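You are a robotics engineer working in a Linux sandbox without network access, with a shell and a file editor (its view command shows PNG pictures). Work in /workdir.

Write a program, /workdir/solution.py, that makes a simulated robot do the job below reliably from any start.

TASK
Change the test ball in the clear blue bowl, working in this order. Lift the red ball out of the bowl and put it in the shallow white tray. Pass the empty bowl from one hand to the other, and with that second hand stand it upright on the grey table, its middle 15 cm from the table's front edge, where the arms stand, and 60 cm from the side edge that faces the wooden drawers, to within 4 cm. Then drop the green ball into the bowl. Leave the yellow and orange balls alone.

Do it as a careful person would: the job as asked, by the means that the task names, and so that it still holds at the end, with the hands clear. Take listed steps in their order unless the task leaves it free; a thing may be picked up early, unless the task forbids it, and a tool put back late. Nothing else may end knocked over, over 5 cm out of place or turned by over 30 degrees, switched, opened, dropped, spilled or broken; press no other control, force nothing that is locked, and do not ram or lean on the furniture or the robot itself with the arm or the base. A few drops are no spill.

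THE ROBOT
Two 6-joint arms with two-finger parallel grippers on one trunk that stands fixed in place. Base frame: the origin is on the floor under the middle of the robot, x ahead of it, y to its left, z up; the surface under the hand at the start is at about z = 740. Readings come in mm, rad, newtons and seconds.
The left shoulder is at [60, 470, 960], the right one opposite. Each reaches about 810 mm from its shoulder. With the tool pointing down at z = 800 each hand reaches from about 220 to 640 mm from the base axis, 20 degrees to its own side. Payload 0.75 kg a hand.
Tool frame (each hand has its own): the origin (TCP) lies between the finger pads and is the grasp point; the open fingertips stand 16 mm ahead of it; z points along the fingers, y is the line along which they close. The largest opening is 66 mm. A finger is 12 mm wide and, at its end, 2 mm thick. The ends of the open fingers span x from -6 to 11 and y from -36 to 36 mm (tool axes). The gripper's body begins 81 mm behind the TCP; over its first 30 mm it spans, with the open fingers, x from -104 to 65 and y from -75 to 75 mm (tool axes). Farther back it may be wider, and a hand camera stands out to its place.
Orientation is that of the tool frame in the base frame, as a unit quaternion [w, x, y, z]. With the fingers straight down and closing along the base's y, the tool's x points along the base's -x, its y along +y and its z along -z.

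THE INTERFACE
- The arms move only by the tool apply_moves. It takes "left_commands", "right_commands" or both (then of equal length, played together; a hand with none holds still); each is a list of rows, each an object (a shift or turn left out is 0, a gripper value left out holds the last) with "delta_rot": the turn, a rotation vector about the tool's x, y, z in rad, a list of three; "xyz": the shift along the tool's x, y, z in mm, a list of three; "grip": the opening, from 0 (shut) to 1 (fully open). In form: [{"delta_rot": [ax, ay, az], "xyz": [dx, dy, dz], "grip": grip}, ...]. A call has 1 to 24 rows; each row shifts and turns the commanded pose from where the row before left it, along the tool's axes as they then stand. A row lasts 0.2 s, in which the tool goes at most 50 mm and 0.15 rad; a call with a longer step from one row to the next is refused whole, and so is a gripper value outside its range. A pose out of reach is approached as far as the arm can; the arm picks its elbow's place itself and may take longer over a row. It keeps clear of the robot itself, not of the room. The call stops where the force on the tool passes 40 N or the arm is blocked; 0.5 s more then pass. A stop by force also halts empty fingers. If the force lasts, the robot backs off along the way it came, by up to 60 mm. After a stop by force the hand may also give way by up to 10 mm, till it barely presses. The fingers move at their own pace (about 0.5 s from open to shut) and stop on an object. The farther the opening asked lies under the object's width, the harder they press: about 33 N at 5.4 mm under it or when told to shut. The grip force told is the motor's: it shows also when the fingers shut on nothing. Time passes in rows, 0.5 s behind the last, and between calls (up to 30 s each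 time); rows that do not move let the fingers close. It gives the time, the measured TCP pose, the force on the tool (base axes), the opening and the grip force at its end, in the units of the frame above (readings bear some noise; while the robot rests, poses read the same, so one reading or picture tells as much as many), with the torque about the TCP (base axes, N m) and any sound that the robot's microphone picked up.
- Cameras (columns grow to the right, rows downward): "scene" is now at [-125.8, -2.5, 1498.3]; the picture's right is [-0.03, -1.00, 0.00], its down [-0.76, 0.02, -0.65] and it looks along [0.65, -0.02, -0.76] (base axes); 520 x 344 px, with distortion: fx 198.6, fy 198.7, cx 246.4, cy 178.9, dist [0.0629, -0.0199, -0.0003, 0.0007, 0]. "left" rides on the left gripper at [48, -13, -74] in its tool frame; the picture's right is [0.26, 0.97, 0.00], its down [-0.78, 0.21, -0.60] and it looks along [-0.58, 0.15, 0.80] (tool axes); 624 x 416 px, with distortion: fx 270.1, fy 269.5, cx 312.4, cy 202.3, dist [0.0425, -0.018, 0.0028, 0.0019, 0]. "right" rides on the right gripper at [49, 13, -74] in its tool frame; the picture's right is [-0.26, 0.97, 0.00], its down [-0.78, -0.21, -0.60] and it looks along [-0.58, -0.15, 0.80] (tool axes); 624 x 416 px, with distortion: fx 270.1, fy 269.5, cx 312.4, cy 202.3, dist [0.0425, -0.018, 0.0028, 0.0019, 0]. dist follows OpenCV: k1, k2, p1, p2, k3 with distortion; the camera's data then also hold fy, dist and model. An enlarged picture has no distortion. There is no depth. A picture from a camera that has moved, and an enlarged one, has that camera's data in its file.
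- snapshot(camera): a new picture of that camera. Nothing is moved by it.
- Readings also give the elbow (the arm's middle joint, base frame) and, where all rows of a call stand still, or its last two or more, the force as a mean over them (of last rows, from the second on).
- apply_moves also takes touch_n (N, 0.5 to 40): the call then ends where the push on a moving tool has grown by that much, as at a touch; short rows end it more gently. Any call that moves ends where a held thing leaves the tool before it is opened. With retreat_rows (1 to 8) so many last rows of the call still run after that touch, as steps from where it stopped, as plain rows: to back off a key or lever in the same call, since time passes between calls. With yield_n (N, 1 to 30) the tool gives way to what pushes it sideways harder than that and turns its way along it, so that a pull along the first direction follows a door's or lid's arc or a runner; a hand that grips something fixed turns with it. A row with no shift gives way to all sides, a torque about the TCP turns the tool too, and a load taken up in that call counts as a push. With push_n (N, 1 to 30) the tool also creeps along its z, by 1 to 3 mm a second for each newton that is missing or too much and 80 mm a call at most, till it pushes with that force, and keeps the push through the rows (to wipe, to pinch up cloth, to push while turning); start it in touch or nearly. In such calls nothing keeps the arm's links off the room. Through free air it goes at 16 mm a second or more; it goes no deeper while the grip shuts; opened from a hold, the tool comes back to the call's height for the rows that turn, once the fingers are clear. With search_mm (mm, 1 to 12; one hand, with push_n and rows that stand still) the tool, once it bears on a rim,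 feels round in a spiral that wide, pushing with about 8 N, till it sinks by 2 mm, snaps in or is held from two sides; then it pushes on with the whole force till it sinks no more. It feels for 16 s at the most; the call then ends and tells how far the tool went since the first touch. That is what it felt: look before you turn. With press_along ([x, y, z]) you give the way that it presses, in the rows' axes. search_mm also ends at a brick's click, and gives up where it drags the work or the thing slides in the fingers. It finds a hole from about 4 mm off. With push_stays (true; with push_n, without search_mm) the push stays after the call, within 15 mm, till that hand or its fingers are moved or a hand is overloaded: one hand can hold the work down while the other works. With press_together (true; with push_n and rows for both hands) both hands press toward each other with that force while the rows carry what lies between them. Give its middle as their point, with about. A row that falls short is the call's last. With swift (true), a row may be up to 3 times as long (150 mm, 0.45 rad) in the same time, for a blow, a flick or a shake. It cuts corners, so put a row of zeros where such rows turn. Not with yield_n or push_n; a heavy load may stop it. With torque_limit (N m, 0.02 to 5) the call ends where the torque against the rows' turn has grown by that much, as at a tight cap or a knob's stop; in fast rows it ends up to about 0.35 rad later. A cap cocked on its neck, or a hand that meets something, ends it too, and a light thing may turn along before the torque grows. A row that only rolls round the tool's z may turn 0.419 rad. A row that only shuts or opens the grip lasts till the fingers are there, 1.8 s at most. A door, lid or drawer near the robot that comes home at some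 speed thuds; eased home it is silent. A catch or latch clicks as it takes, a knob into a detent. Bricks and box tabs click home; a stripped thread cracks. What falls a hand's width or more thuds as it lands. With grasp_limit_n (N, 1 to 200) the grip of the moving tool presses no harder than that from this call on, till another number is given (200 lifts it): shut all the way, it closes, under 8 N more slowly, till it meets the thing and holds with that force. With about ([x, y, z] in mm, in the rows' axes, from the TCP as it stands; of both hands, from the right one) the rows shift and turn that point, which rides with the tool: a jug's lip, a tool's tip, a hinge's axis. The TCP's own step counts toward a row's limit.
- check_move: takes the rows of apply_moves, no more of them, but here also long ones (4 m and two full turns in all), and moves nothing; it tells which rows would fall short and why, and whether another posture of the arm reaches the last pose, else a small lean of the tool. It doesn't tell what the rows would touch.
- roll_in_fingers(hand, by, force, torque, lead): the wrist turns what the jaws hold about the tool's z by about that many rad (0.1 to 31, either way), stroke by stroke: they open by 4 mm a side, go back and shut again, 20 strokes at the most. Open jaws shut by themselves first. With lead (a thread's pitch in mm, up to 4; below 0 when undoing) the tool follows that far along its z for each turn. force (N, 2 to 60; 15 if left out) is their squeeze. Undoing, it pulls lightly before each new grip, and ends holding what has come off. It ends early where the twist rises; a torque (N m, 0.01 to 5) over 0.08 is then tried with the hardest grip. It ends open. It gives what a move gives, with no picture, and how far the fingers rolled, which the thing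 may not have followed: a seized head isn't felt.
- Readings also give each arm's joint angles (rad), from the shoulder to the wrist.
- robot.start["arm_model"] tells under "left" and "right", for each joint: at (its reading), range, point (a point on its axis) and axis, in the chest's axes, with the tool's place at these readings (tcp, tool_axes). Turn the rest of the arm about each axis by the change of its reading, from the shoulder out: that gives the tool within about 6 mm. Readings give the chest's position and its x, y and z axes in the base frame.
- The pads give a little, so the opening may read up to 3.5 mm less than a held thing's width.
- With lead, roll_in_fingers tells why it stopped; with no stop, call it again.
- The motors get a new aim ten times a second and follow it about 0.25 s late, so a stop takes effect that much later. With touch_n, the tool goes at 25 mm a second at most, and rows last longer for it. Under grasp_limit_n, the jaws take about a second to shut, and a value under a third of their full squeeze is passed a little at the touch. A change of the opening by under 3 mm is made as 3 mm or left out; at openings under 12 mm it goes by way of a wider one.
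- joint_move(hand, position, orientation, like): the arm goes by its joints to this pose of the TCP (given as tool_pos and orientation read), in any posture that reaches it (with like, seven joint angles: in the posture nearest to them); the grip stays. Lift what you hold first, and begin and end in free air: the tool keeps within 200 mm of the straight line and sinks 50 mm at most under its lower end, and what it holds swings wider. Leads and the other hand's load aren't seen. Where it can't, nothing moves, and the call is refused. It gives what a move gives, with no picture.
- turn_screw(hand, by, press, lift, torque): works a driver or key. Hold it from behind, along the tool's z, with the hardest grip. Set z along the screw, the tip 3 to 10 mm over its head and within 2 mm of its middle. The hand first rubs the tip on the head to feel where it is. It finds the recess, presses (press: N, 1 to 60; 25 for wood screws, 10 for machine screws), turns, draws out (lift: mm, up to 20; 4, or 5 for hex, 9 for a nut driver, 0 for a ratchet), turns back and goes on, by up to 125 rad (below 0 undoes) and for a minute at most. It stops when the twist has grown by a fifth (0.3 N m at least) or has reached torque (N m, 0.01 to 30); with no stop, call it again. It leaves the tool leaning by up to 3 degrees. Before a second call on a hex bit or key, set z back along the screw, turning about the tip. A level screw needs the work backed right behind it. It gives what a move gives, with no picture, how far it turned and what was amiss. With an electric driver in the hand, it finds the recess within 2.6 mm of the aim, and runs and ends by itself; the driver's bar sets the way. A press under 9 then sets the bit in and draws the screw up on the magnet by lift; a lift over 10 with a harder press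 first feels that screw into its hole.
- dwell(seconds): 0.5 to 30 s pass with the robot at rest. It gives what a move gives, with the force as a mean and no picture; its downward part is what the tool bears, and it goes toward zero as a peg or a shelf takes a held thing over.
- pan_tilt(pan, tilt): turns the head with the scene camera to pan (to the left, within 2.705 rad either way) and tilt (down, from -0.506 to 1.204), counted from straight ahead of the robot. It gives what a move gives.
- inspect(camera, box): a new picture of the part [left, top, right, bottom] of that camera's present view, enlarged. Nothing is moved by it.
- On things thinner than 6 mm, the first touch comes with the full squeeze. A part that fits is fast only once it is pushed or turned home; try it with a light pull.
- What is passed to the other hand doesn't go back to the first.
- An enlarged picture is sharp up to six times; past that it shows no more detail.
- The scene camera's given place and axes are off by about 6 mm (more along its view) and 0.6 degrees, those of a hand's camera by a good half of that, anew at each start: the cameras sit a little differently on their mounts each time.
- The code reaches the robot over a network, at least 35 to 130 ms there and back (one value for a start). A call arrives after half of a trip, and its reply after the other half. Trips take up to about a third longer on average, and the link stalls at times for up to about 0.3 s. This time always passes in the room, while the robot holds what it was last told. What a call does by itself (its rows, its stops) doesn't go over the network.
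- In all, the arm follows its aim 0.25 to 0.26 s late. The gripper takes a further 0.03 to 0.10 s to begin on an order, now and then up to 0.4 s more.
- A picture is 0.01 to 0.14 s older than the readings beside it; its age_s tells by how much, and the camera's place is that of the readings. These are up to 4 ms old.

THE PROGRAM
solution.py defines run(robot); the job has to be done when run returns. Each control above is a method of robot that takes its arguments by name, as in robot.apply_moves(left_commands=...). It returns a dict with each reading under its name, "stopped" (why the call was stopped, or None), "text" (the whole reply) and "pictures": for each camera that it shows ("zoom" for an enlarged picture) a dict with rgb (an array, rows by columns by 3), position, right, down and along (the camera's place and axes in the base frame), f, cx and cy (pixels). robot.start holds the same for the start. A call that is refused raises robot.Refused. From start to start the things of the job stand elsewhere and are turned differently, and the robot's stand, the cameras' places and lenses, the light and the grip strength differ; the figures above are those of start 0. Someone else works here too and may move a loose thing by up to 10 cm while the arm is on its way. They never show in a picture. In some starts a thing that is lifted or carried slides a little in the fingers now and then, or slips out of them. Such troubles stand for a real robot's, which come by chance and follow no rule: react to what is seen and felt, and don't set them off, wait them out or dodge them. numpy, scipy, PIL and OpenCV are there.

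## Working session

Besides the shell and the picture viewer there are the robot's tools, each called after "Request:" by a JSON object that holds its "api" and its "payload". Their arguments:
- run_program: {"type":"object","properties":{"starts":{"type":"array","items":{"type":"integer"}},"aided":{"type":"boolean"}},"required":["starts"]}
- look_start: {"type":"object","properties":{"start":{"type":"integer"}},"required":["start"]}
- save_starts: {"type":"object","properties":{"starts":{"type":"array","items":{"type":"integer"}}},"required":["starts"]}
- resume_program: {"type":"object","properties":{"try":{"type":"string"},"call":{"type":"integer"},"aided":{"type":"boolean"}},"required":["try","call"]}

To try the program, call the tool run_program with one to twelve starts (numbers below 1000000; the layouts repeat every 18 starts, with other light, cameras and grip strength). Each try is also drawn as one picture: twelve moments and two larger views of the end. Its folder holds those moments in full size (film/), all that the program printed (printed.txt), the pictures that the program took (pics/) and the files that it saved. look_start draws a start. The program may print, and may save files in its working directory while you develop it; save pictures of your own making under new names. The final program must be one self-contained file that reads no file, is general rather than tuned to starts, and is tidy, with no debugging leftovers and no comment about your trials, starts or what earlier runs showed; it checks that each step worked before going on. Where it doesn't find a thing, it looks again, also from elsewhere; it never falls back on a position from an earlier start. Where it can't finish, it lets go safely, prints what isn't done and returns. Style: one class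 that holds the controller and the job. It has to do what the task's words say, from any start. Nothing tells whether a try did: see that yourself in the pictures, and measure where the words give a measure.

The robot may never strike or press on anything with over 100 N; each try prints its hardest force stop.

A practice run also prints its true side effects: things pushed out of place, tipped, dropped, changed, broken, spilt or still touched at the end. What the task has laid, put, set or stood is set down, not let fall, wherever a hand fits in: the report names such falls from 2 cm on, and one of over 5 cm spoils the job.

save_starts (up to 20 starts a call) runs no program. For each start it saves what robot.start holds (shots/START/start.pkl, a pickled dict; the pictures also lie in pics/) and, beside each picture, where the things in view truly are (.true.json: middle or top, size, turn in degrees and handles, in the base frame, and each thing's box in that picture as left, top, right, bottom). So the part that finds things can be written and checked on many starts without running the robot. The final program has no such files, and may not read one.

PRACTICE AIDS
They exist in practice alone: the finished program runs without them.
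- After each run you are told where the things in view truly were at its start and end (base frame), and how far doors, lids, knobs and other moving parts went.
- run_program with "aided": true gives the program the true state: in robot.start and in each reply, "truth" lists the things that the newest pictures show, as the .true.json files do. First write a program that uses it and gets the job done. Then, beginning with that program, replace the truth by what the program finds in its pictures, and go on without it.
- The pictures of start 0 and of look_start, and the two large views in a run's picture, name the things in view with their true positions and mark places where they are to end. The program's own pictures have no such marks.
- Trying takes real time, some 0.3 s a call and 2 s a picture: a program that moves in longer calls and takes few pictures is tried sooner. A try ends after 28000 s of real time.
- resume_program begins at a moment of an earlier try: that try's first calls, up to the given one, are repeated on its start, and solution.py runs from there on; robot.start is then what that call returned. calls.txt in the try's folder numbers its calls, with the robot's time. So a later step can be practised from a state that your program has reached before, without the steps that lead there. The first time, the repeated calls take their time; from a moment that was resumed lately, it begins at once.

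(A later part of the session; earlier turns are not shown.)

```bash
cd /workdir && cat dev/p2_vision.py
```

```text
# ---------------------------------------------------------------- geometry

def unit(v):
    v = np.asarray(v, float)
    return v / np.linalg.norm(v, axis=-1, keepdims=True)


def turn(rotation_vector):
    return Rotation.from_rotvec(rotation_vector).as_matrix()


def turn_vector(matrix):
    return Rotation.from_matrix(matrix).as_rotvec()


def swing(a, b):
    """The least rotation that takes direction a to direction b."""
    normal = np.cross(a, b)
    sine = np.linalg.norm(normal)
    return turn(normal * np.arctan2(sine, a @ b) / max(sine, 1e-12))


def heading(angle):
    return np.stack([np.cos(angle), np.sin(angle), np.zeros_like(angle)], -1)


def at_height(point, z):
    return np.array([point[0], point[1], z], float)


def level_distance(a, b):
    return np.linalg.norm(np.asarray(a)[..., :2] - np.asarray(b)[..., :2], axis=-1)


def grid(*ranges):
    return np.stack(np.meshgrid(*ranges, indexing="ij"), -1).reshape(-1, len(ranges))


def steps(limit, step):
    count = int(round(limit / step))
    return np.arange(-count, count + 1) * step


def finger_section(z, opening, side):
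    """Corners of a finger's cross-section at z in the tool frame: inner face, then outer."""
    back = TIP_Z - z
    front_x, rear_x = min(9.3 + 0.204 * back, 26), max(-0.7 - 0.35 * back, -26)
    inner = side * (opening / 2 + min(0.095 * back, 6))
    outer = side * (opening / 2 + min(2.2 + 0.417 * back, 28))
    return np.array([[front_x, inner, z], [rear_x, inner, z], [front_x, outer, z], [rear_x, outer, z]])


# ---------------------------------------------------------------- pictures

def make_view(picture):
    left, _, right = np.linalg.svd(np.column_stack([picture[k] for k in ("right", "down", "along")]))
    rgb = cv2.GaussianBlur(np.asarray(picture["rgb"], np.float32), (0, 0), 0.8)
    return SimpleNamespace(
        rgb=rgb, position=np.array(picture["position"], float), axes=left @ right,
        focal=np.array([picture["f"], picture.get("fy", picture["f"])]),
        middle=np.array([picture["cx"], picture["cy"]]),
        dist=np.array(picture.get("dist", np.zeros(5)), float),
        free=np.ones(rgb.shape[:2], np.float32))


def project(view, points):
    """Pixels of points; far outside the picture for those that the lens doesn't take in."""
    local = (points - view.position) @ view.axes
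    depth = np.maximum(local[..., 2], 1e-3)
    x, y = local[..., 0] / depth, local[..., 1] / depth
    r2 = np.minimum(x * x + y * y, 3.0)
    k1, k2, p1, p2, k3 = view.dist
    radial = 1 + r2 * (k1 + r2 * (k2 + r2 * k3))
    xy = np.clip(x * y, -1.5, 1.5)
    bent = np.stack([x * radial + 2 * p1 * xy + p2 * (r2 + 2 * np.minimum(x * x, 3)),
                     y * radial + 2 * p2 * xy + p1 * (r2 + 2 * np.minimum(y * y, 3))], -1)
    return np.clip(bent * view.focal + view.middle, -5000, 5000)


def rays(view, pixels):
    (fx, fy), (cx, cy) = view.focal, view.middle
    flat = cv2.undistortPoints(np.asarray(pixels, float).reshape(-1, 1, 2),
                               np.array([[fx, 0, cx], [0, fy, cy], [0, 0, 1]]), view.dist)[:, 0]
    return unit(np.column_stack([flat, np.ones(len(flat))])) @ view.axes.T


def on_plane(view, ray, z):
    return view.position + ray * (z - view.position[2]) / np.minimum(ray[..., 2:], -1e-3)


def sample(image, pixels):
    return map_coordinates(image, [pixels[..., 1], pixels[..., 0]], order=1, cval=0.0)


def curve_normals(view, points, tangents):
    """Pixels of points on a curve, and the curve's normals in the picture."""
    pixels = project(view, points)
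    along = project(view, points + 0.5 * tangents) - pixels
    return pixels, unit(along[..., ::-1] * [1, -1] + 1e-9)


def peaks(pixels, normals, offsets, response):
    """Best pixel along each normal (offsets: a row for each pixel), and the response there."""
    values = response(pixels[:, None] + offsets[..., None] * normals[:, None])
    rows, best = np.arange(len(pixels)), values.argmax(1)
    inside = (best > 0) & (best < values.shape[1] - 1)
    offset = np.broadcast_to(offsets, values.shape)[rows, best]
    return pixels + offset[:, None] * normals, values[rows, best] * inside


def hide_fingers(view, tool, opening):
    for side in (-1, 1):
        corners = np.vstack([finger_section(z, opening, side) for z in (TIP_Z, 0, -20, -40, -50, -60)])
        pixels = project(view, tool[0] + corners @ tool[1].T)
        hull = cv2.convexHull(np.round(pixels).astype(np.int32))
        cv2.fillConvexPoly(view.free, hull, 0.0)
        cv2.polylines(view.free, [hull], True, 0.0, 5)


def fit_mount(view, opening):
    """Where a hand's camera sits, from the outline of the fingertips in a view given in the tool
    frame. Returns (position, axes), or None if the outline doesn't show."""
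    points, tangents = [], []
    for side in (-1, 1):
        tip, shank = finger_section(TIP_Z, opening, side), finger_section(-14, opening, side)
        for a, b, count in ((shank[2], tip[2], 16), (tip[0], tip[1], 8), (tip[1], shank[1], 16)):
            points.append(a + np.linspace(0.08, 0.92, count)[:, None] * (b - a))
            tangents.append(np.tile(-side * unit(b - a), (count, 1)))
    points, tangents = np.vstack(points), np.vstack(tangents)
    light = view.rgb.max(2) + 12

    def moved(x):
        return SimpleNamespace(**{**vars(view), "position": view.position + x[:3], "axes": view.axes @ turn(x[3:])})

    shifts = grid(steps(12, 1), steps(10, 1), steps(12, 2))
    _, normals = curve_normals(view, points, tangents)
    pixels = project(view, points - shifts[:, None])
    contrast = np.log((sample(light, pixels + 4 * normals) + 1) / (sample(light, pixels - 4 * normals) + 1))
    x = np.r_[shifts[np.clip(contrast, -0.5, 0.5).mean(1).argmax()], 0, 0, 0]
    for reach in (6, 4, 3):
        pixels, normals = curve_normals(moved(x), points, tangents)
        half = 0.7 * normals[:, None]
        edge, _ = peaks(pixels, normals, steps(reach, 0.25)[None],
                        lambda p: sample(light, p + half) - sample(light, p - half))
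        fit = least_squares(lambda x: np.r_[((project(moved(x), points) - edge) * normals).sum(1) / 0.5,
                                            x[:3] / 3.5, x[3:] / 0.005], x, loss="soft_l1", x_scale="jac")
        x = fit.x
    good = np.abs(fit.fun[:len(points)]) < 2
    if min(half.mean() for half in np.split(good, 2)) < 0.6:
        return None
    return moved(x).position, moved(x).axes


def fit_cone(directions, tolerance):
    """Axis and half angle of the cone through most of the directions, and which lie on it."""
    picks = np.random.default_rng(0).integers(len(directions), size=(80, 3))
    a, b, c = directions[picks].transpose(1, 0, 2)
    normals = np.cross(b - a, c - a)
    normals = normals[np.linalg.norm(normals, axis=1) > 1e-12]
    axes = unit(normals) * np.sign(normals @ directions.mean(0))[:, None]
    angles = np.arccos(np.clip(axes @ directions.T, -1, 1))
    radii = np.arccos(np.clip((axes * a[np.linalg.norm(np.cross(b - a, c - a), axis=1) > 1e-12]).sum(1), -1, 1))
    off = (angles - radii[:, None]) / tolerance
    best = ((np.abs(off) < 1).sum(1) - 0.5 * (off > 2).sum(1)).argmax()
    good = np.abs(off[best]) < 1
    for _ in range(2):
        scaled = np.linalg.lstsq(directions[good], np.ones(good.sum()), rcond=None)[0]
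        axis, radius = unit(scaled), np.arccos(min(1 / np.linalg.norm(scaled), 1))
        good = np.abs(np.arccos(np.clip(directions @ axis, -1, 1)) - radius) < tolerance
        if good.sum() < 4:
            break
    return axis, radius, good


def find_balls(view, colour):
    """Round patches of that colour: the ray to each, its place as told by its size, and a score."""
    (low, high), mix = COLOURS[colour]
    hsv = cv2.cvtColor(view.rgb / 255, cv2.COLOR_RGB2HSV)
    hue = (hsv[..., 0] + 60) % 360 - 60
    mask = (hue > low) & (hue < high) & (hsv[..., 1] > 0.4) & (hsv[..., 2] > 0.1)
    strength = view.rgb @ np.array(mix, np.float32)
    mask &= strength > 0.35 * maximum_filter(strength * mask, 71)       # leaves out reflections
    mask = cv2.morphologyEx(mask.astype(np.uint8), cv2.MORPH_OPEN, np.ones((3, 3), np.uint8))
    contours = cv2.findContours(mask, cv2.RETR_EXTERNAL, cv2.CHAIN_APPROX_NONE)[0]
    pixel, found = 1 / view.focal[0], []
    for contour in sorted(contours, key=cv2.contourArea, reverse=True)[:25]:
        area = cv2.contourArea(contour)
        if area < 25 or area < 0.6 * cv2.contourArea(cv2.convexHull(contour)):
            continue
        size = np.sqrt(area / np.pi)
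        axis, radius, _ = fit_cone(rays(view, contour[:, 0]), (0.7 + 0.02 * size) * pixel)
        if not 0.4 * size < radius / pixel < 2 * size:
            continue
        for reach in (2.5 + 0.06 * size, 2.0):
            ring = heading(np.linspace(0, 2 * np.pi, 48, endpoint=False)) @ swing(UP, axis).T
            pixels = project(view, view.position + 100 * (axis + np.tan(radius) * ring))
            normals = unit(pixels - project(view, view.position + 100 * axis) + 1e-9)
            half = 0.8 * normals[:, None]
            edge, rise = peaks(pixels, normals, steps(reach, 0.125)[None],
                               lambda p: sample(strength, p - half) - sample(strength, p + half))
            clear = (rise > max(0.25 * rise.max(), 2)) & (sample(view.free, edge + 2 * normals) > 0.99)
            if clear.sum() < 14:
                break
            axis, radius, good = fit_cone(rays(view, edge[clear]), (0.4 + 0.01 * size) * pixel)
        else:
            if good.sum() >= 16 and radius > pixel:
                found.append(SimpleNamespace(ray=axis, centre=view.position + axis * BALL_R / np.sin(radius),
                                             score=good.sum() / 48))
    return found


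def bowl_curves(rim, axis):
    """Points on the bowl's rim (the first RIM_POINTS) and on the crease of its bottom, with tangents."""
    tilt = swing(UP, axis)
    counts = RIM_POINTS, RIM_POINTS // 3
    angles = np.concatenate([np.linspace(0, 2 * np.pi, count, endpoint=False) for count in counts])
    radii = np.repeat([RIM_R, RING_R], counts)[:, None]
    drops = np.repeat([0, RIM_H - RING_H], counts)[:, None]
    return rim + (radii * heading(angles) - drops * UP) @ tilt.T, heading(angles + np.pi / 2) @ tilt.T


def find_bowl(view, rim, axis, span, height_doubt=12, tilt_doubt=0.08):
    """The bowl (middle of its rim, and axis) within span of the given place, or None."""
    red, green, blue = view.rgb.transpose(2, 0, 1)
    violet = np.maximum((blue - green - 0.6 * np.abs(green - red)) / (blue + 30), 0)
    scale = view.focal[0] / np.linalg.norm(rim - view.position)
    ridges = np.maximum(violet - cv2.morphologyEx(violet, cv2.MORPH_OPEN, np.ones((int(5 * scale) + 5,) * 2)) - 0.03, 0)
    ridges = cv2.GaussianBlur(np.minimum(ridges * (violet > 0.2), 0.12), (0, 0), 2.5 * scale) * view.free

    xs, ys, zs = steps(span[0], 4), steps(span[1], 4), steps(height_doubt, 6)
    shifts = grid(xs, ys, zs)
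    outline = bowl_curves(rim, axis)[0][::5]
    votes = sample(ridges, project(view, outline + shifts[:, None])).sum(1).reshape(len(xs), len(ys), len(zs))
    tops = np.where(votes == maximum_filter(votes, 5), votes, 0).ravel()
    best = None
    for index in np.argsort(-tops)[:3]:
        if tops[index] > 0.5 * tops.max():
            bowl = refine_bowl(view, violet, rim + shifts[index], axis, rim[2], height_doubt, tilt_doubt)
            if bowl and (best is None or bowl.score > best.score):
                best = bowl
    return best


def find_bowl_at_height(view, rim, span):
    """The same for an upright bowl whose height is known better than the camera's."""
    bowl = find_bowl(view, rim, UP, span)
    if bowl:
        bowl.rim = on_plane(view, unit(bowl.rim - view.position), rim[2])
    return bowl


def refine_bowl(view, violet, rim, axis, height, height_doubt, tilt_doubt):
    def pose(x):
        return x[:3], turn([x[3], x[4], 0]) @ axis

    x = np.r_[rim, 0, 0]
    for reach in (9, 6, 4, 2.5, 2):
        points, tangents = bowl_curves(*pose(x))
        pixels, normals = curve_normals(view, points, tangents)
        scale = view.focal[0] / np.maximum((points - view.position) @ view.axes[:, 2], 20)
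        flank = (np.maximum(2.5 * scale, 2.5)[:, None] * normals)[:, None]
        along = 1.5 * normals[:, None, ::-1] * [1, -1]

        def ridge(p):
            mid, one, other = (sum(sample(violet, p + side * flank + k * along) for k in (-1, 0, 1)) / 3
                               for side in (0, -1, 1))
            return (mid - 0.75 * np.maximum(one, other) - 0.25 * np.minimum(one, other)) * (mid > 0.2)

        found, height_of_ridge = peaks(pixels, normals, np.maximum(reach * scale, 2)[:, None] * steps(1, 0.04), ridge)
        in_view = sample(view.free, pixels) > 0.99
        seen = in_view & (height_of_ridge > 0.04) & (sample(view.free, found) > 0.99)
        if seen[:RIM_POINTS].sum() < 15:
            return None
        slack = (0.3 + 0.12 * reach) * scale + 0.3

        def misses(x):
            return (((project(view, bowl_curves(*pose(x))[0]) - found) * normals).sum(1) / slack)[seen]

        def cost(x):
            miss = misses(x)
            return np.r_[0.5 * np.sign(miss) * np.sqrt(np.log1p(miss ** 2)),
                         (x[2] - height) / height_doubt, x[3:] / tilt_doubt]

        x = least_squares(cost, x, x_scale=[1, 1, 1, 0.02, 0.02], max_nfev=12).x
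    seen[seen] = np.abs(misses(x)) < 1.5
    if seen[:RIM_POINTS].sum() < max(20, 0.45 * in_view[:RIM_POINTS].sum()):
        return None
    return SimpleNamespace(rim=pose(x)[0], axis=pose(x)[1], score=seen.sum() / len(seen))


def find_tray(view, low, high, angles=np.radians(np.arange(0, 180, 3)), least_score=0.6):
    """The tray (middle and heading of its long side) with its middle between low and high, or None.
    Its rim is a thin bright line, and its floor is lighter than the table."""
    step, margin = 2.0, 48
    low, high = np.asarray(low[:2], float), np.asarray(high[:2], float)
    xs, ys = (np.arange(low[k] - margin * step, high[k] + margin * step, step) for k in (0, 1))
    pixels = project(view, grid(xs, ys, [TABLE_Z + TRAY_H])).reshape(len(xs), len(ys), 2)
    flat, light = (np.log(sample(image, pixels) + 15) for image in (view.rgb.min(2), view.rgb.max(2)))
    valid = cv2.erode((sample(view.free, pixels) > 0.99).astype(np.float32), np.ones((7, 7), np.uint8))
    rows, columns = flat.shape[0] - 2 * margin, flat.shape[1] - 2 * margin
    long_sides = grid(np.linspace(-54, 54, 13), TRAY_HALF[1] * np.array([-1, 1]))
    short_sides = grid(TRAY_HALF[0] * np.array([-1, 1]), np.linspace(-34, 34, 9))
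    floor, around = grid([-40, -20, 0, 20, 40], [-20, 0, 20]), 1.25 * np.vstack([long_sides, short_sides])[::3]

    def total(image, points):
        return sum(image[i:i + rows, j:j + columns] for i, j in np.round(points @ spin.T / step).astype(int) + margin)

    def mean_light(points):
        return total(light * valid, points) / (total(valid, points) + 1e-3)

    def line(across):
        flanks = [cv2.warpAffine(flat, np.array([[1, 0, side * across[1]], [0, 1, side * across[0]]]), flat.shape[::-1])
                  for side in (-2.0, 2.0)]
        ridge = np.clip((flat - 0.85 * np.maximum(*flanks) - 0.15 * np.minimum(*flanks)) / 0.07, 0, 1)
        return valid * (0.7 * cv2.dilate(ridge, np.ones((3, 3), np.uint8)) + 0.3 * ridge)

    best = SimpleNamespace(score=0.0)
    for angle in angles:
        spin = turn(angle * UP)[:2, :2]
        one = total(line(spin[:, 1]), long_sides) / len(long_sides)
        other = total(line(spin[:, 0]), short_sides) / len(short_sides)
        score = np.sqrt(one * other) * np.clip(0.6 + (mean_light(floor) - mean_light(around)) / 0.4, 0, 1)
        if score.max() > best.score:
            middle = low + step * np.array(np.unravel_index(score.argmax(), score.shape))
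            best = SimpleNamespace(centre=at_height(middle, TABLE_Z), angle=angle, score=float(score.max()))
    return best if best.score > least_score else None


def find_edge(view, anchor, outward, distances, length, turn_doubt):
    """The table's edge: the straight line at which grey gives way to the beige floor, at one of
    the distances from anchor along outward. Returns its outward normal and distance, or None."""
    red, green, blue = view.rgb.transpose(2, 0, 1)
    beige = np.clip(((red + green) / 2 - blue) / (green + 40), -0.1, 0.25)
    light = np.log(green + 15)
    along, best = steps(length / 2, 6), SimpleNamespace(score=0.0)
    offsets = np.arange(distances[0] - 16, distances[1] + 16, 1.0)
    for angle in steps(turn_doubt, 0.008):
        normal = turn(angle * UP) @ outward
        pixels = project(view, at_height(anchor, TABLE_Z) + offsets[:, None, None] * normal
                         + along[:, None] * np.cross(UP, normal))
        tint, bright = sample(beige, pixels), sample(light, pixels)
        valid = sample(view.free, pixels) > 0.99
        at = np.arange(16, len(offsets) - 16)
        rise = [np.clip((tint[at + k] - tint[at - k]) / 0.08, -1, 1) for k in (2, 6, 14)]
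        lit = bright[at + 4] > bright[at - 4] - 0.1
        score = (np.mean(rise, 0) * lit * valid[at - 14] * valid[at + 14]).sum(1) * 6
        if score.max() > best.score:
            best = SimpleNamespace(normal=normal, distance=offsets[at[score.argmax()]], score=score.max())
    return best if best.score > 70 else None
```

```bash
cd /workdir && cat dev/p3_shapes.py dev/p9_debug.py dev/rep.py dev/show.py dev/lg.py dev/ed.py; ls runs/013_start7
```

```text
# ---------------------------------------------------------------- grips and clearances

def tool_axes(yaw, pitch=0.0, roll=0.0):
    """Fingers down with the hand's camera looking toward yaw; pitch swings the fingers that way."""
    return turn(yaw * UP) @ DOWN @ turn([0, -pitch, 0]) @ turn([roll, 0, 0])


def backed(pose, distance):
    return pose[0] - distance * pose[1][:, 2], pose[1]


def standing_bowl(place, lift=0.0):
    return SimpleNamespace(rim=at_height(place, TABLE_Z + RIM_H + lift), axis=UP)


def rim_grip(hand, bowl, azimuth, pitch):
    """The pose that pinches the bowl's wall on the side given by azimuth."""
    tilt = swing(UP, bowl.axis)
    along_wall = tilt @ tool_axes(azimuth - SIDE[hand] * np.pi / 2, roll=SIDE[hand] * RIM_LEAN)
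    axes = along_wall @ turn([0, -pitch, 0])
    on_rim = bowl.rim + RIM_R * tilt @ heading(azimuth)
    return on_rim + RIM_DEPTH * along_wall[:, 2] - BALL_SEAT[0] * axes[:, 0], axes


def hand_points(hand, opening):
    """Points on the side of the gripper that faces the work, in the tool frame; the fingertips first."""
    fingers = [finger_section(z, opening, side) for z in (TIP_Z, 6, -4, -14, -24, -34, -44, -54, -64) for side in (-1, 1)]
    rail = grid([-22, 0, 22], np.linspace(-77, 77, 13), [-74])
    camera = grid([40, 52, 65], np.array([-11, 11]) - 13 * SIDE[hand], [-68, -88])
    bracket = grid([-104, -80, -55], [-22, 0, 22], [-86])
    return np.vstack(fingers + [rail, camera, bracket])


def gap_to(name, thing, points):
    """Distance from points to the wall of the bowl or the tray, or to a ball."""
    if name == "bowl":
        flat = np.stack([level_distance(points, thing.rim), points[..., 2] - thing.rim[2] + RIM_H], -1)
        a, b = BOWL_WALL[:-1], BOWL_WALL[1:]
        share = np.clip(((flat[..., None, :] - a) * (b - a)).sum(-1) / ((b - a) ** 2).sum(-1), 0, 1)
        return np.linalg.norm(flat[..., None, :] - a - share[..., None] * (b - a), axis=-1).min(-1) - 2
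    if name == "tray":
        return np.hypot(tray_inset(thing, points), np.maximum(points[..., 2] - TABLE_Z - TRAY_H, 0)) - 2
    return np.linalg.norm(points - thing.centre, axis=-1) - BALL_R


def tray_inset(tray, points):
    """How far points lie inside the tray's wall, seen from above; negative outside."""
    beyond = np.abs(((points - tray.centre) @ turn(tray.angle * UP))[..., :2]) - TRAY_HALF
    return -np.linalg.norm(np.maximum(beyond, 0), axis=-1) - np.minimum(beyond.max(-1), 0)


def place_of(thing):
    return thing.rim if hasattr(thing, "rim") else thing.centre


# ---- development wrapper
import pickle, time, functools
_LOG=[]; _F=open('debug.txt','w'); _J=[None]
np.set_printoptions(precision=1,suppress=True,linewidth=250)
def _say(*a):
    print(f"[{_J[0].reading['t']:6.1f} #{_N[0]}]" if _J[0] else '',*a,file=_F,flush=True)
_N=[0]
_mv=make_view
def make_view(p):
    v=_mv(p); v.raw=p['rgb']; v.call=_N[0]; return v
def _fmt(x):
    if isinstance(x,SimpleNamespace): return '<'+' '.join(f"{k}={_fmt(v*57.3 if k in('axis','normal','angle') else v)}" for k,v in vars(x).items() if k!='ray')+'>'
    if isinstance(x,(list,tuple)): return '['+' '.join(_fmt(v) for v in x)+']'
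    if isinstance(x,(float,np.floating)): return f'{x:.2f}'
    if isinstance(x,np.ndarray) and x.shape==(3,3): return 'R(x%s z%s)'%(np.array2string(x[:,0],precision=2),np.array2string(x[:,2],precision=2))
    return str(x)
def _wrap(name):
    f=globals()[name]
    def g(view,*a):
        t=time.process_time(); r=f(view,*a)
        if name!='find_balls' or hasattr(view,'tool'): _say('   ',name,_fmt(a) if name=='find_balls' else '','->',_fmt(r),f'{time.process_time()-t:.1f}s', ('tool '+_fmt(view.tool[0])) if hasattr(view,'tool') else '')
        d={k:v for k,v in vars(view).items() if k not in('rgb','free')}; d['free']=np.packbits(view.free>0.5)
        _LOG.append((name,d,a,r)); return r
    globals()[name]=g
for _n in('find_bowl','find_balls','find_tray','find_edge','fit_mount'): _wrap(_n)
def _trace(name,res=False):
    f=getattr(BowlJob,name)
    def g(self,*a,**k):
        if not res: _say(name,_fmt(a))
        t=time.process_time(); r=f(self,*a,**k)
        if res: _say(name,_fmt(a) if name not in('ball_in_hand','held_bowl') else '','=>',_fmt(r),f'{time.process_time()-t:.1f}s')
        if name=='survey': _say('   things',{k:_fmt(v) for k,v in self.things.items()})
        if name=='measure_front_edge': _say('   MARK',self.mark())
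        return r
    setattr(BowlJob,name,g)
for _n in('survey','measure_front_edge','shift_ball','pick_ball','put_ball','take_rim','stand_bowl','lower','release','grasp','free_hands','restand_bowl'): _trace(_n)
for _n in('ball_grip','plan_pass','ball_in_hand','held_bowl'): _trace(_n,True)
class _R:
    def __init__(s,r): s.r=r; s.start=r.start; s.Refused=r.Refused; s.tr={}
    def __getattr__(s,n):
        def g(**k):
            r=getattr(s.r,n)(**k); _N[0]+=1
            if n=='apply_moves':
                h=list(k)[0].split('_')[0]; j=_J[0]
                _say('      move',h,len(k[h+'_commands']),'pos',np.array(r[h+'_tool_pos']),'lag',np.array(r[h+'_tool_pos'])-j.aim[h][0],'F',np.array(r[h+'_wrist_force']),'w',r[h+'_grip_width'],r['stopped'] or '',[l for l in r['text'].split('\n') if not l.startswith(('t:','left_','right_','chest','head','left joints','right joints'))] or '')
            if r.get('truth'):
                t=[(x['name'][:6],x['centre'],x.get('tilt')) for x in r['truth'] if x['name'] in('ball','bowl','ball tray')]
                new=[x for x in t if str(x) not in s.tr]
                for x in new: s.tr[str(x)]=1
                if new: _say('   TRUTH',new)
            return r
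        return g
_print=print
def run(robot):
    j=BowlJob(_R(robot)); _J[0]=j
    try: _main(j)
    finally: pickle.dump(_LOG,open('log.pkl','wb'))
def print(*a,**k):
    _print(*a,**k)
    if 'file' not in k: _say('PRINT',*a)
def _main(j): j.work()
import sys,re,glob,ast,numpy as np
sys.path.insert(0,'/workdir/dev')
for d in sorted(glob.glob(f'/workdir/runs/{sys.argv[1]}_start*'),key=lambda d:int(d.split('start')[1])):
    L=open(d+'/debug.txt').read().split('\n'); Fs=[]
    for l in L:
        m=re.search(r' F \[([^\]]*)\]',l)
        if m: Fs.append(np.linalg.norm([float(x) for x in m.group(1).split()]))
    tr=[re.search(r'score=([\d.]+)|None',l).group(0)[-4:] for l in L if 'find_tray' in l and 'tool' in l]
    print('==',d.split('/')[-1],'maxF %.0f'%max(Fs),'tray',tr[:6])
    for l in L:
        if 'PRINT' in l and 'Done' not in l or (' move ' in l and not re.search(r' w [\d.]+\s*$',l)): print('  ',l[:400])
exec(open('/workdir/dev/lg.py').read())
run=sys.argv[1]; calls=[int(c) for c in sys.argv[2:]]
L=load(run); fs=[]
for c in calls:
    xs=[x for x in L if x[1].call==c]
    if not xs: print('none',c); continue
    v=xs[0][1]; im=np.array(v.raw,np.uint8).copy()
    cs=cv2.findContours((v.free<0.5).astype(np.uint8),cv2.RETR_LIST,cv2.CHAIN_APPROX_NONE)[0]
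    cv2.drawContours(im,cs,-1,(0,255,255),1)
    for n,v,a,r in xs:
        if n=='find_bowl':
            if r: draw_bowl(im,v,r)
            else: draw_bowl(im,v,SimpleNamespace(rim=a[0],axis=a[1]),(255,0,0))
        if n=='find_tray' and r: draw_tray(im,v,r)
        if n=='find_balls':
            for b in r:
                ring=heading(np.linspace(0,6.28,24))@swing(UP,b.ray).T
                for p in project(v,b.centre+ring*BALL_R): cv2.circle(im,(int(round(p[0])),int(round(p[1]))),1,(255,255,255),-1)
    cv2.putText(im,str(c),(5,20),0,0.6,(255,255,0))
    Image.fromarray(im).save(f'/tmp/s{c}.png'); fs.append(f'/tmp/s{c}.png')
os.system(f'python3 /workdir/mont.py /tmp/m.png {2 if len(fs)<5 else 3} '+' '.join(fs))
exec(open('/workdir/dev/v.py').read())
import glob,re,os
class _U(pickle.Unpickler):
    def find_class(s,m,n):
        return super().find_class(m,n)
def load(run):
    out=[]
    for name,d,a,r in pickle.load(open(f'/workdir/runs/{run}/log.pkl','rb')):
        v=SimpleNamespace(**d); v.rgb=cv2.GaussianBlur(np.asarray(v.raw,np.float32),(0,0),0.8)
        h,w=v.raw.shape[:2]; v.free=np.unpackbits(d['free'])[:h*w].reshape(h,w).astype(np.float32)
        out.append((name,v,a,r))
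    return out
def draw_bowl(im,v,b,c=(255,255,0)):
    for p in project(v,bowl_curves(b.rim,b.axis)[0]): cv2.circle(im,(int(round(p[0])),int(round(p[1]))),1,c,-1)
def draw_tray(im,v,t,c=(255,0,255)):
    P=t.centre+(np.array([[1,1,0],[1,-1,0],[-1,-1,0],[-1,1,0]])*np.r_[TRAY_HALF,0]+[0,0,TRAY_H])@turn(t.angle*UP).T
    cv2.polylines(im,[np.round(project(v,P)).astype(np.int32)],True,c,1)
def sub(f,a,b,n=1):
    f='/workdir/dev/'+{'h':'p1_head.py','v':'p2_vision.py','s':'p3_shapes.py','j':'p4_job.py','d':'p9_debug.py'}.get(f,f)
    s=open(f).read(); assert s.count(a)>=1,(f,a)
    assert n==0 or s.count(a)==1,('many',a)
    open(f,'w').write(s.replace(a,b))
def cut(f,a,b,new):
    f='/workdir/dev/'+{'h':'p1_head.py','v':'p2_vision.py','s':'p3_shapes.py','j':'p4_job.py','d':'p9_debug.py'}.get(f,f)
    s=open(f).read(); i=s.index(a); k=s.index(b,i) if b else len(s)
    open(f,'w').write(s[:i]+new+s[k:])
calls.txt
debug.txt
film
film.png
log.pkl
pics
printed.txt
solution.py
```

```bash
cd /workdir && grep -v "^.\{14,16\}       move\|ball_grip" runs/013_start7/debug.txt | cut -c1-260 | sed -n 55,175p
```

```text
[  40.8 #35]       move left 6 pos [455.5 -44.2 782.6] lag [1.  0.3 0.4] F [-19.9  25.3   3.9] w 22.8  
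[  40.8 #35]    TRUTH [('ball', [456.0, -43.0, 777.0], 12)]
[  42.8 #35] lower [left 16.03]
[  42.8 #36]       move left 2 pos [455.6 -44.6 780.2] lag [ 1.1 -0.1  2. ] F [-7.3 10.   4.2] w 22.8  
[  42.8 #36]    TRUTH [('ball', [456.0, -43.0, 774.0], 12)]
[  43.7 #37]       move left 2 pos [455.9 -45.1 777.9] lag [ 1.4 -0.6  3.7] F [-3.2  3.1  3.9] w 22.8  
[  43.7 #37]    TRUTH [('ball', [457.0, -43.0, 772.0], 12)]
[  44.7 #38]       move left 2 pos [455.3 -44.3 772.1] lag [0.8 0.2 1.9] F [-6.3  8.   5.3] w 22.8  
[  44.7 #38]    TRUTH [('ball', [456.0, -43.0, 766.0], 12)]
[  45.7 #39]       move left 2 pos [454.8 -43.9 766. ] lag [ 0.3  0.6 -0.2] F [-17.1  22.6   5.7] w 22.8  
[  45.7 #39]    TRUTH [('ball', [456.0, -42.0, 760.0], 11)]
[  46.6 #40]       move left 2 pos [455.2 -44.3 764. ] lag [0.7 0.2 1.8] F [-12.   16.5   6. ] w 22.8  
[  46.6 #40]    TRUTH [('ball', [456.0, -43.0, 758.0], 12)]
[  47.6 #41]       move left 2 pos [455.7 -45.  762. ] lag [ 1.2 -0.5  3.8] F [-5.9  7.8  5.6] w 22.8  
[  47.6 #41]    TRUTH [('ball', [457.0, -43.0, 756.0], 12)]
[  48.6 #42]       move left 2 pos [456.1 -45.4 761.9] lag [ 1.6 -0.9  7.7] F [-16.8  20.9   8.4] w 22.8  
[  48.6 #42]    TRUTH [('ball', [457.0, -44.0, 756.0], 12), ('ball t', [461.0, -71.0, 752.0], 0), ('ball', [442.0, -111.0, 757.0], 0), ('ball', [478.0, -111.0, 757.0], 0)]
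[  49.5 #43]       move left 2 pos [457.4 -47.  761.8] lag [ 2.9 -2.5 11.6] F [-13.2  18.3  10.4] w 22.8  
[  49.5 #43]    TRUTH [('ball', [458.0, -45.0, 756.0], 12), ('ball t', [462.0, -72.0, 752.0], 0), ('ball', [444.0, -112.0, 757.0], 0), ('ball', [480.0, -112.0, 757.0], 0)]
[  50.5 #44]       move left 2 pos [456.3 -45.8 761.9] lag [ 1.8 -1.3 -2.9] F [-2.9  3.1  1.2] w 22.8  
[  50.5 #44]    TRUTH [('ball', [443.0, -111.0, 757.0], 0), ('ball', [479.0, -111.0, 757.0], 0)]
[  51.5 #44] release [left 38.00]
[  51.5 #45]       move left 5 pos [454.  -45.8 760. ] lag [-0.5 -1.3 -4.8] F [ 11.4 -16.8   0. ] w 37.6  
[  51.5 #45]    TRUTH [('ball', [459.0, -43.0, 757.0], 14), ('ball', [443.0, -111.0, 757.0], 2), ('ball', [479.0, -111.0, 757.0], 2)]
[  53.0 #46]       move left 2 pos [452.8 -44.2 760.2] lag [ -1.7   0.3 -13.8] F [ 12.3 -16.2  -4.3] w 37.6  
[  53.0 #46]    TRUTH [('ball', [458.0, -41.0, 757.0], 14), ('ball t', [460.0, -69.0, 752.0], 0), ('ball', [442.0, -109.0, 757.0], 2), ('ball', [478.0, -109.0, 757.0], 2)]
[  54.0 #47]       move left 2 pos [451.  -41.9 760.2] lag [ -3.5   2.6 -20.8] F [ 4.2 -6.  -5.9] w 37.6  
[  54.0 #47]    TRUTH [('ball', [456.0, -39.0, 757.0], 14), ('ball t', [458.0, -67.0, 752.0], 0), ('ball', [440.0, -107.0, 757.0], 2), ('ball', [476.0, -107.0, 757.0], 2)]
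[  55.0 #48]       move left 2 pos [450.1 -40.6 762.3] lag [ -4.4   3.9 -25.7] F [ 10.4 -13.4  -8.6] w 37.6  
[  55.0 #48]    TRUTH [('ball', [456.0, -38.0, 757.0], 14), ('ball t', [458.0, -66.0, 752.0], 0), ('ball', [440.0, -106.0, 757.0], 2), ('ball', [476.0, -106.0, 757.0], 2)]
[  55.9 #49]       move left 8 pos [440.1 -23.7 842.5] lag [ -1.9  -0.3 -21.7] F [ 15.3 -20.7  -5.5] w 37.6  
[  58.1 #49] survey []
[  58.1 #50]       move left 16 pos [ 391.5  338.2 1042.8] lag [ 1.5 -1.8 -7.2] F [ 8.6 -3.3 -0.2] w 37.6  
[  61.9 #51]     find_bowl  -> None 0.8s 
[  61.9 #51]     find_tray  -> <centre=[460. -68. 740.] angle=90.01 score=0.96> 0.3s 
[  61.9 #52]     find_bowl  -> <rim=[468.4  89.9 809.5] axis=[-0.3  0.1 57.3] score=0.85> 0.7s 
[  61.9 #52]     find_tray  -> <centre=[460. -68. 740.] angle=90.01 score=0.97> 0.3s 
[  61.9 #52]    things {'tray': '<centre=[460. -68. 740.] angle=90.01 score=0.97>', 'orange': '<centre=[ 444.9 -107.2  757. ] score=1.00>', 'yellow': '<centre=[ 480.8 -107.3  757. ] score=0.92>', 'bowl': '<rim=[462.7  89.  816. ] axis=[-0.3  0.1 57.3] score=0.
[  61.9 #52] plan_pass [] => [right 0.27 -0.27 [425.  80. 740.] -1.57] 0.1s
[  61.9 #52] take_rim [right <rim=[462.7  89.  816. ] axis=[ 0.   0.  57.3]> -1.70 0.27]
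[  61.9 #53]       move right 2 pos [ 390.4 -339.3 1048.8] lag [ 0.4  0.7 -1.2] F [-2.3 -1.1 -4.2] w 45.9  
[  65.3 #54]       move right 14 pos [422.5  -5.5 916.9] lag [-0.8 -3.3  5.6] F [-11.6 -16.9  -1.4] w 45.9  
[  68.8 #55]     find_bowl  -> <rim=[458.5  90.7 816.9] axis=[-0.6  0.9 57.3] score=0.45> 0.1s tool [422.9  -5.3 916.6]
[  68.8 #56]       move right 8 pos [440.6  17.8 847.6] lag [-0.1 -2.9  4.5] F [-12.6 -18.8   2.3] w 45.9  
[  71.1 #57]     find_bowl  -> <rim=[458.2  91.5 816.4] axis=[-0.3  0.3 57.3] score=0.43> 0.1s tool [440.9  17.8 847.4]
[  71.1 #58]       move right 5 pos [451.5  31.5 805. ] lag [-2.1 -0.2  3.4] F [-14.8 -19.3   3.2] w 45.9  
[  72.8 #59]     find_bowl  -> <rim=[456.8  92.1 816.5] axis=[-0.3  0.6 57.3] score=0.35> 0.1s tool [451.6  31.5 804.6]
[  72.8 #59] grasp [right bowl]
[  72.8 #60]       move right 2 pos [451.1  32.  804.7] lag [-2.5  0.3  3.1] F [-13.  -15.8   2.9] w 2.0  
[  72.8 #60]    TRUTH [('bowl', [455.0, 92.0, 780.0], 2)]
[  74.1 #61]       move right 7 pos [448.3  27.7 835.6] lag [ -2.8  -4.3 -23.1] F [-1.3 -2.9 -8.7] w 2.0  
[  74.1 #61]    TRUTH [('bowl', [452.0, 87.0, 809.0], 0)]
[  76.1 #62]     find_bowl  -> <rim=[453.2  84.6 849. ] axis=[ 0.4 -0.1 57.3] score=0.72> 0.1s 
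[  76.1 #62] held_bowl  => <rim=[453.2  84.6 849. ] axis=[ 0.4 -0.1 57.3] score=0.72> 0.1s
[  76.1 #63]       move right 3 pos [428.5  24.6 849.5] lag [  0.1  -2.5 -18.3] F [16.2 22.3 -3.7] w 2.0  
[  76.1 #63]    TRUTH [('bowl', [427.0, 85.0, 823.0], 1)]
[  77.4 #64]     find_bowl  -> <rim=[428.9  82.3 862.1] axis=[-0.6 -0.3 57.3] score=0.70> 0.2s 
[  77.4 #64] held_bowl  => <rim=[428.9  82.3 862.1] axis=[-0.6 -0.3 57.3] score=0.70> 0.2s
[  77.4 #64] take_rim [left <rim=[428.9  82.3 862.1] axis=[-0.6 -0.3 57.3] score=0.70> 1.57 -0.27]
[  77.4 #65]       move left 2 pos [ 390.   339.5 1044. ] lag [ 0.  -0.5 -6. ] F [ 4.9 -2.4 -2. ] w 45.5  
[  78.9 #66]       move left 8 pos [461.7 177.5 956. ] lag [-0.3  0.8 -0.5] F [-18.9  10.2  -4.1] w 45.5  
[  78.9 #66]    TRUTH [('bowl', [427.0, 85.0, 824.0], 1)]
[  81.0 #67]     find_bowl  -> <rim=[422.3  90.6 854.1] axis=[-2.8 -2.3 57.2] score=0.58> 0.1s tool [461.8 178.2 956.5]
[  81.0 #68]       move left 8 pos [436.7 162.6 887.3] lag [ 0.2 -1.  -0.1] F [ 8.1 -4.2  3.2] w 45.5  
[  81.0 #68]    TRUTH [('bowl', [426.0, 85.0, 824.0], 1)]
[  83.3 #69]     find_bowl  -> <rim=[419.5  88.1 856.6] axis=[-3.1 -2.3 57.2] score=0.47> 0.0s tool [437.1 163.4 888.1]
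[  83.3 #70]       move left 5 pos [425.6 149.6 852.7] lag [ 2.3 -2.2  5.6] F [ 3.6 -2.   5.5] w 45.5  
[  83.3 #70]    TRUTH [('bowl', [426.0, 85.0, 825.0], 1)]
[  85.0 #71]     find_bowl  -> <rim=[418.9  86.2 856.4] axis=[-2.7 -2.1 57.2] score=0.40> 0.0s tool [425.6 150.4 852.9]
[  85.0 #72]       move left 2 pos [422.7 149.2 845.7] lag [ 2.2 -1.8  4.9] F [ 2.5 -1.7  5.2] w 45.5  
[  86.1 #73]     find_bowl  -> <rim=[418.3  86.  857.2] axis=[-2.9 -2.2 57.2] score=0.40> 0.1s tool [422.9 149.8 846. ]
[  86.1 #73] grasp [left bowl]
[  86.1 #74]       move left 2 pos [421.6 147.3 845.6] lag [ 1.1 -3.7  4.8] F [-3.1  2.1  4.2] w 3.3  
[  86.1 #74]    TRUTH [('bowl', [425.0, 86.0, 825.0], 1)]
[  87.4 #74] release [right 46.00]
[  87.4 #75]       move right 5 pos [425.8  26.  852. ] lag [ -2.6  -1.1 -15.8] F [-1.3 -0.5 -6.4] w 45.9  
[  87.4 #75]    TRUTH [('bowl', [424.0, 87.0, 823.0], 1)]
[  89.1 #76]       move right 2 pos [426.1  25.8 852.4] lag [ -2.3  -1.3 -13.6] F [-1.7 -2.6 -4.6] w 45.9  
[  90.1 #77]       move right 2 pos [425.1  24.2 852.7] lag [ -3.3  -2.9 -20.3] F [-0.7 -0.5 -8.2] w 45.9  
[  91.1 #78]       move right 2 pos [425.7  24.5 859.1] lag [ -2.7  -2.6 -20.9] F [-2.5 -2.  -8.3] w 45.9  
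[  91.1 #78]    TRUTH [('bowl', [423.0, 87.0, 822.0], 1)]
[  92.0 #79]       move right 9 pos [407.4   4.3 950.6] lag [  3.6  -0.1 -12.9] F [15.  19.1 -0.1] w 45.9  
[  94.4 #80]       move right 13 pos [ 392.  -338.1 1044.4] lag [ 2.   1.9 -5.6] F [11.7  5.3  0.9] w 45.9  
[  94.4 #80]    TRUTH [('bowl', [423.0, 87.0, 821.0], 1)]
[  97.6 #80] stand_bowl [left <rim=[  2.1 -64.6   6.2] axis=[ 14.3 -16.9 -52.9]> -0.27]
[  97.6 #81]     find_bowl  -> <rim=[425.   84.8 860. ] axis=[-0.4 -1.  57.3] score=0.87> 0.1s 
[  97.6 #81] held_bowl  => <rim=[425.   84.8 860. ] axis=[-0.4 -1.  57.3] score=0.87> 0.1s
[  97.6 #82]       move left 8 pos [427.2 272.6 825.6] lag [ -2.5  -1.8 -12.1] F [17.4 -6.  -0.5] w 3.3  
[  97.6 #82]    TRUTH [('bowl', [433.0, 211.0, 803.0], 1)]
[ 100.0 #83]     find_bowl  -> <rim=[436.7 208.  842.6] axis=[ 1.  -0.3 57.3] score=0.85> 0.1s 
[ 100.0 #83] held_bowl  => <rim=[436.7 208.  842.6] axis=[ 1.  -0.3 57.3] score=0.85> 0.1s
[ 100.0 #84]       move left 2 pos [428.7 272.2 840.6] lag [ -2.   -2.4 -12.1] F [13.1 -5.6 -2.4] w 3.3  
[ 100.0 #84]    TRUTH [('bowl', [435.0, 210.0, 819.0], 1)]
[ 101.1 #85]     find_bowl  -> <rim=[438.  207.5 858.2] axis=[-0.2  0.2 57.3] score=0.84> 0.1s 
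[ 101.1 #85] held_bowl  => <rim=[438.  207.5 858.2] axis=[-0.2  0.2 57.3] score=0.84> 0.1s
[ 101.1 #85] lower [left 42.21]
[ 101.1 #86]       move left 4 pos [431.4 272.  829.2] lag [ 0.7 -2.6  4.7] F [ 2.8 -2.5  4.5] w 3.3  
[ 101.1 #86]    TRUTH [('bowl', [438.0, 211.0, 808.0], 2)]
[ 102.7 #87]       move left 3 pos [427.9 273.2 811. ] lag [-0.1 -1.6  3.3] F [-0.3  0.2  4.4] w 3.3  
[ 102.7 #87]    TRUTH [('bowl', [434.0, 212.0, 789.0], 1)]
[ 103.8 #88]       move left 2 pos [427.9 272.9 807.2] lag [-0.1 -1.9  3.5] F [-0.2 -0.4  5.3] w 3.3  
[ 103.8 #88]    TRUTH [('bowl', [434.0, 212.0, 786.0], 1)]
[ 104.8 #89]       move left 2 pos [428.5 272.8 803.7] lag [ 0.5 -2.   4. ] F [3.5 0.5 4.1] w 3.3  
[ 104.8 #89]    TRUTH [('bowl', [435.0, 211.0, 782.0], 1)]
[ 105.8 #90]       move left 2 pos [428.8 272.5 800.2] lag [ 0.8 -2.3  4.5] F [1.3 0.1 6.4] w 3.3  
[ 105.8 #90]    TRUTH [('bowl', [435.0, 211.0, 779.0], 1)]
[ 106.7 #91]       move left 2 pos [429.1 272.5 799.3] lag [ 1.1 -2.3  7.6] F [-8.5  3.8 10.3] w 3.3  
[ 106.7 #91]    TRUTH [('bowl', [435.0, 210.0, 779.0], 2)]
[ 107.7 #92]       move left 2 pos [429.5 272.9 798.5] lag [ 1.5 -1.9 10.8] F [-7.3  5.2 15.2] w 3.3  
[ 107.7 #92]    TRUTH [('bowl', [435.0, 211.0, 780.0], 3)]
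[ 108.7 #93]       move left 2 pos [426.5 273.2 799.3] lag [-1.5 -1.6 -2.2] F [-6.3  2.7  0. ] w 3.3  
[ 108.7 #93]    TRUTH [('bowl', [432.0, 211.0, 779.0], 2)]
[ 109.6 #93] release [left 46.00]
[ 109.6 #94]       move left 5 pos [425.4 273.4 799.3] lag [-2.6 -1.4 -2.2] F [-7.   2.7  0.4] w 46.2  
[ 109.6 #94]    TRUTH [('bowl', [432.0, 210.0, 778.0], 0)]
[ 111.4 #95]       move left 2 pos [421.9 274.3 801.2] lag [ -6.1  -0.5 -12.1] F [ 2.2 -1.5 -9.2] w 46.2  
[ 112.4 #96]       move left 2 pos [420.9 274.3 807.9] lag [ -7.1  -0.5 -12.4] F [-0.7 -0.8 -8.7] w 46.2  
[ 113.3 #97]       move left 8 pos [441.8 294.5 880.5] lag [ -5.3  -2.  -14.4] F [-0.8 -0.6 -8.6] w 46.2  
[ 115.5 #97] survey []
[ 115.5 #98]       move left 7 pos [ 390.7  341.5 1039.3] lag [  0.7   1.5 -10.7] F [ 0.8  0.7 -9. ] w 46.2  
[ 117.5 #99]     find_bowl  -> None 0.8s 
```

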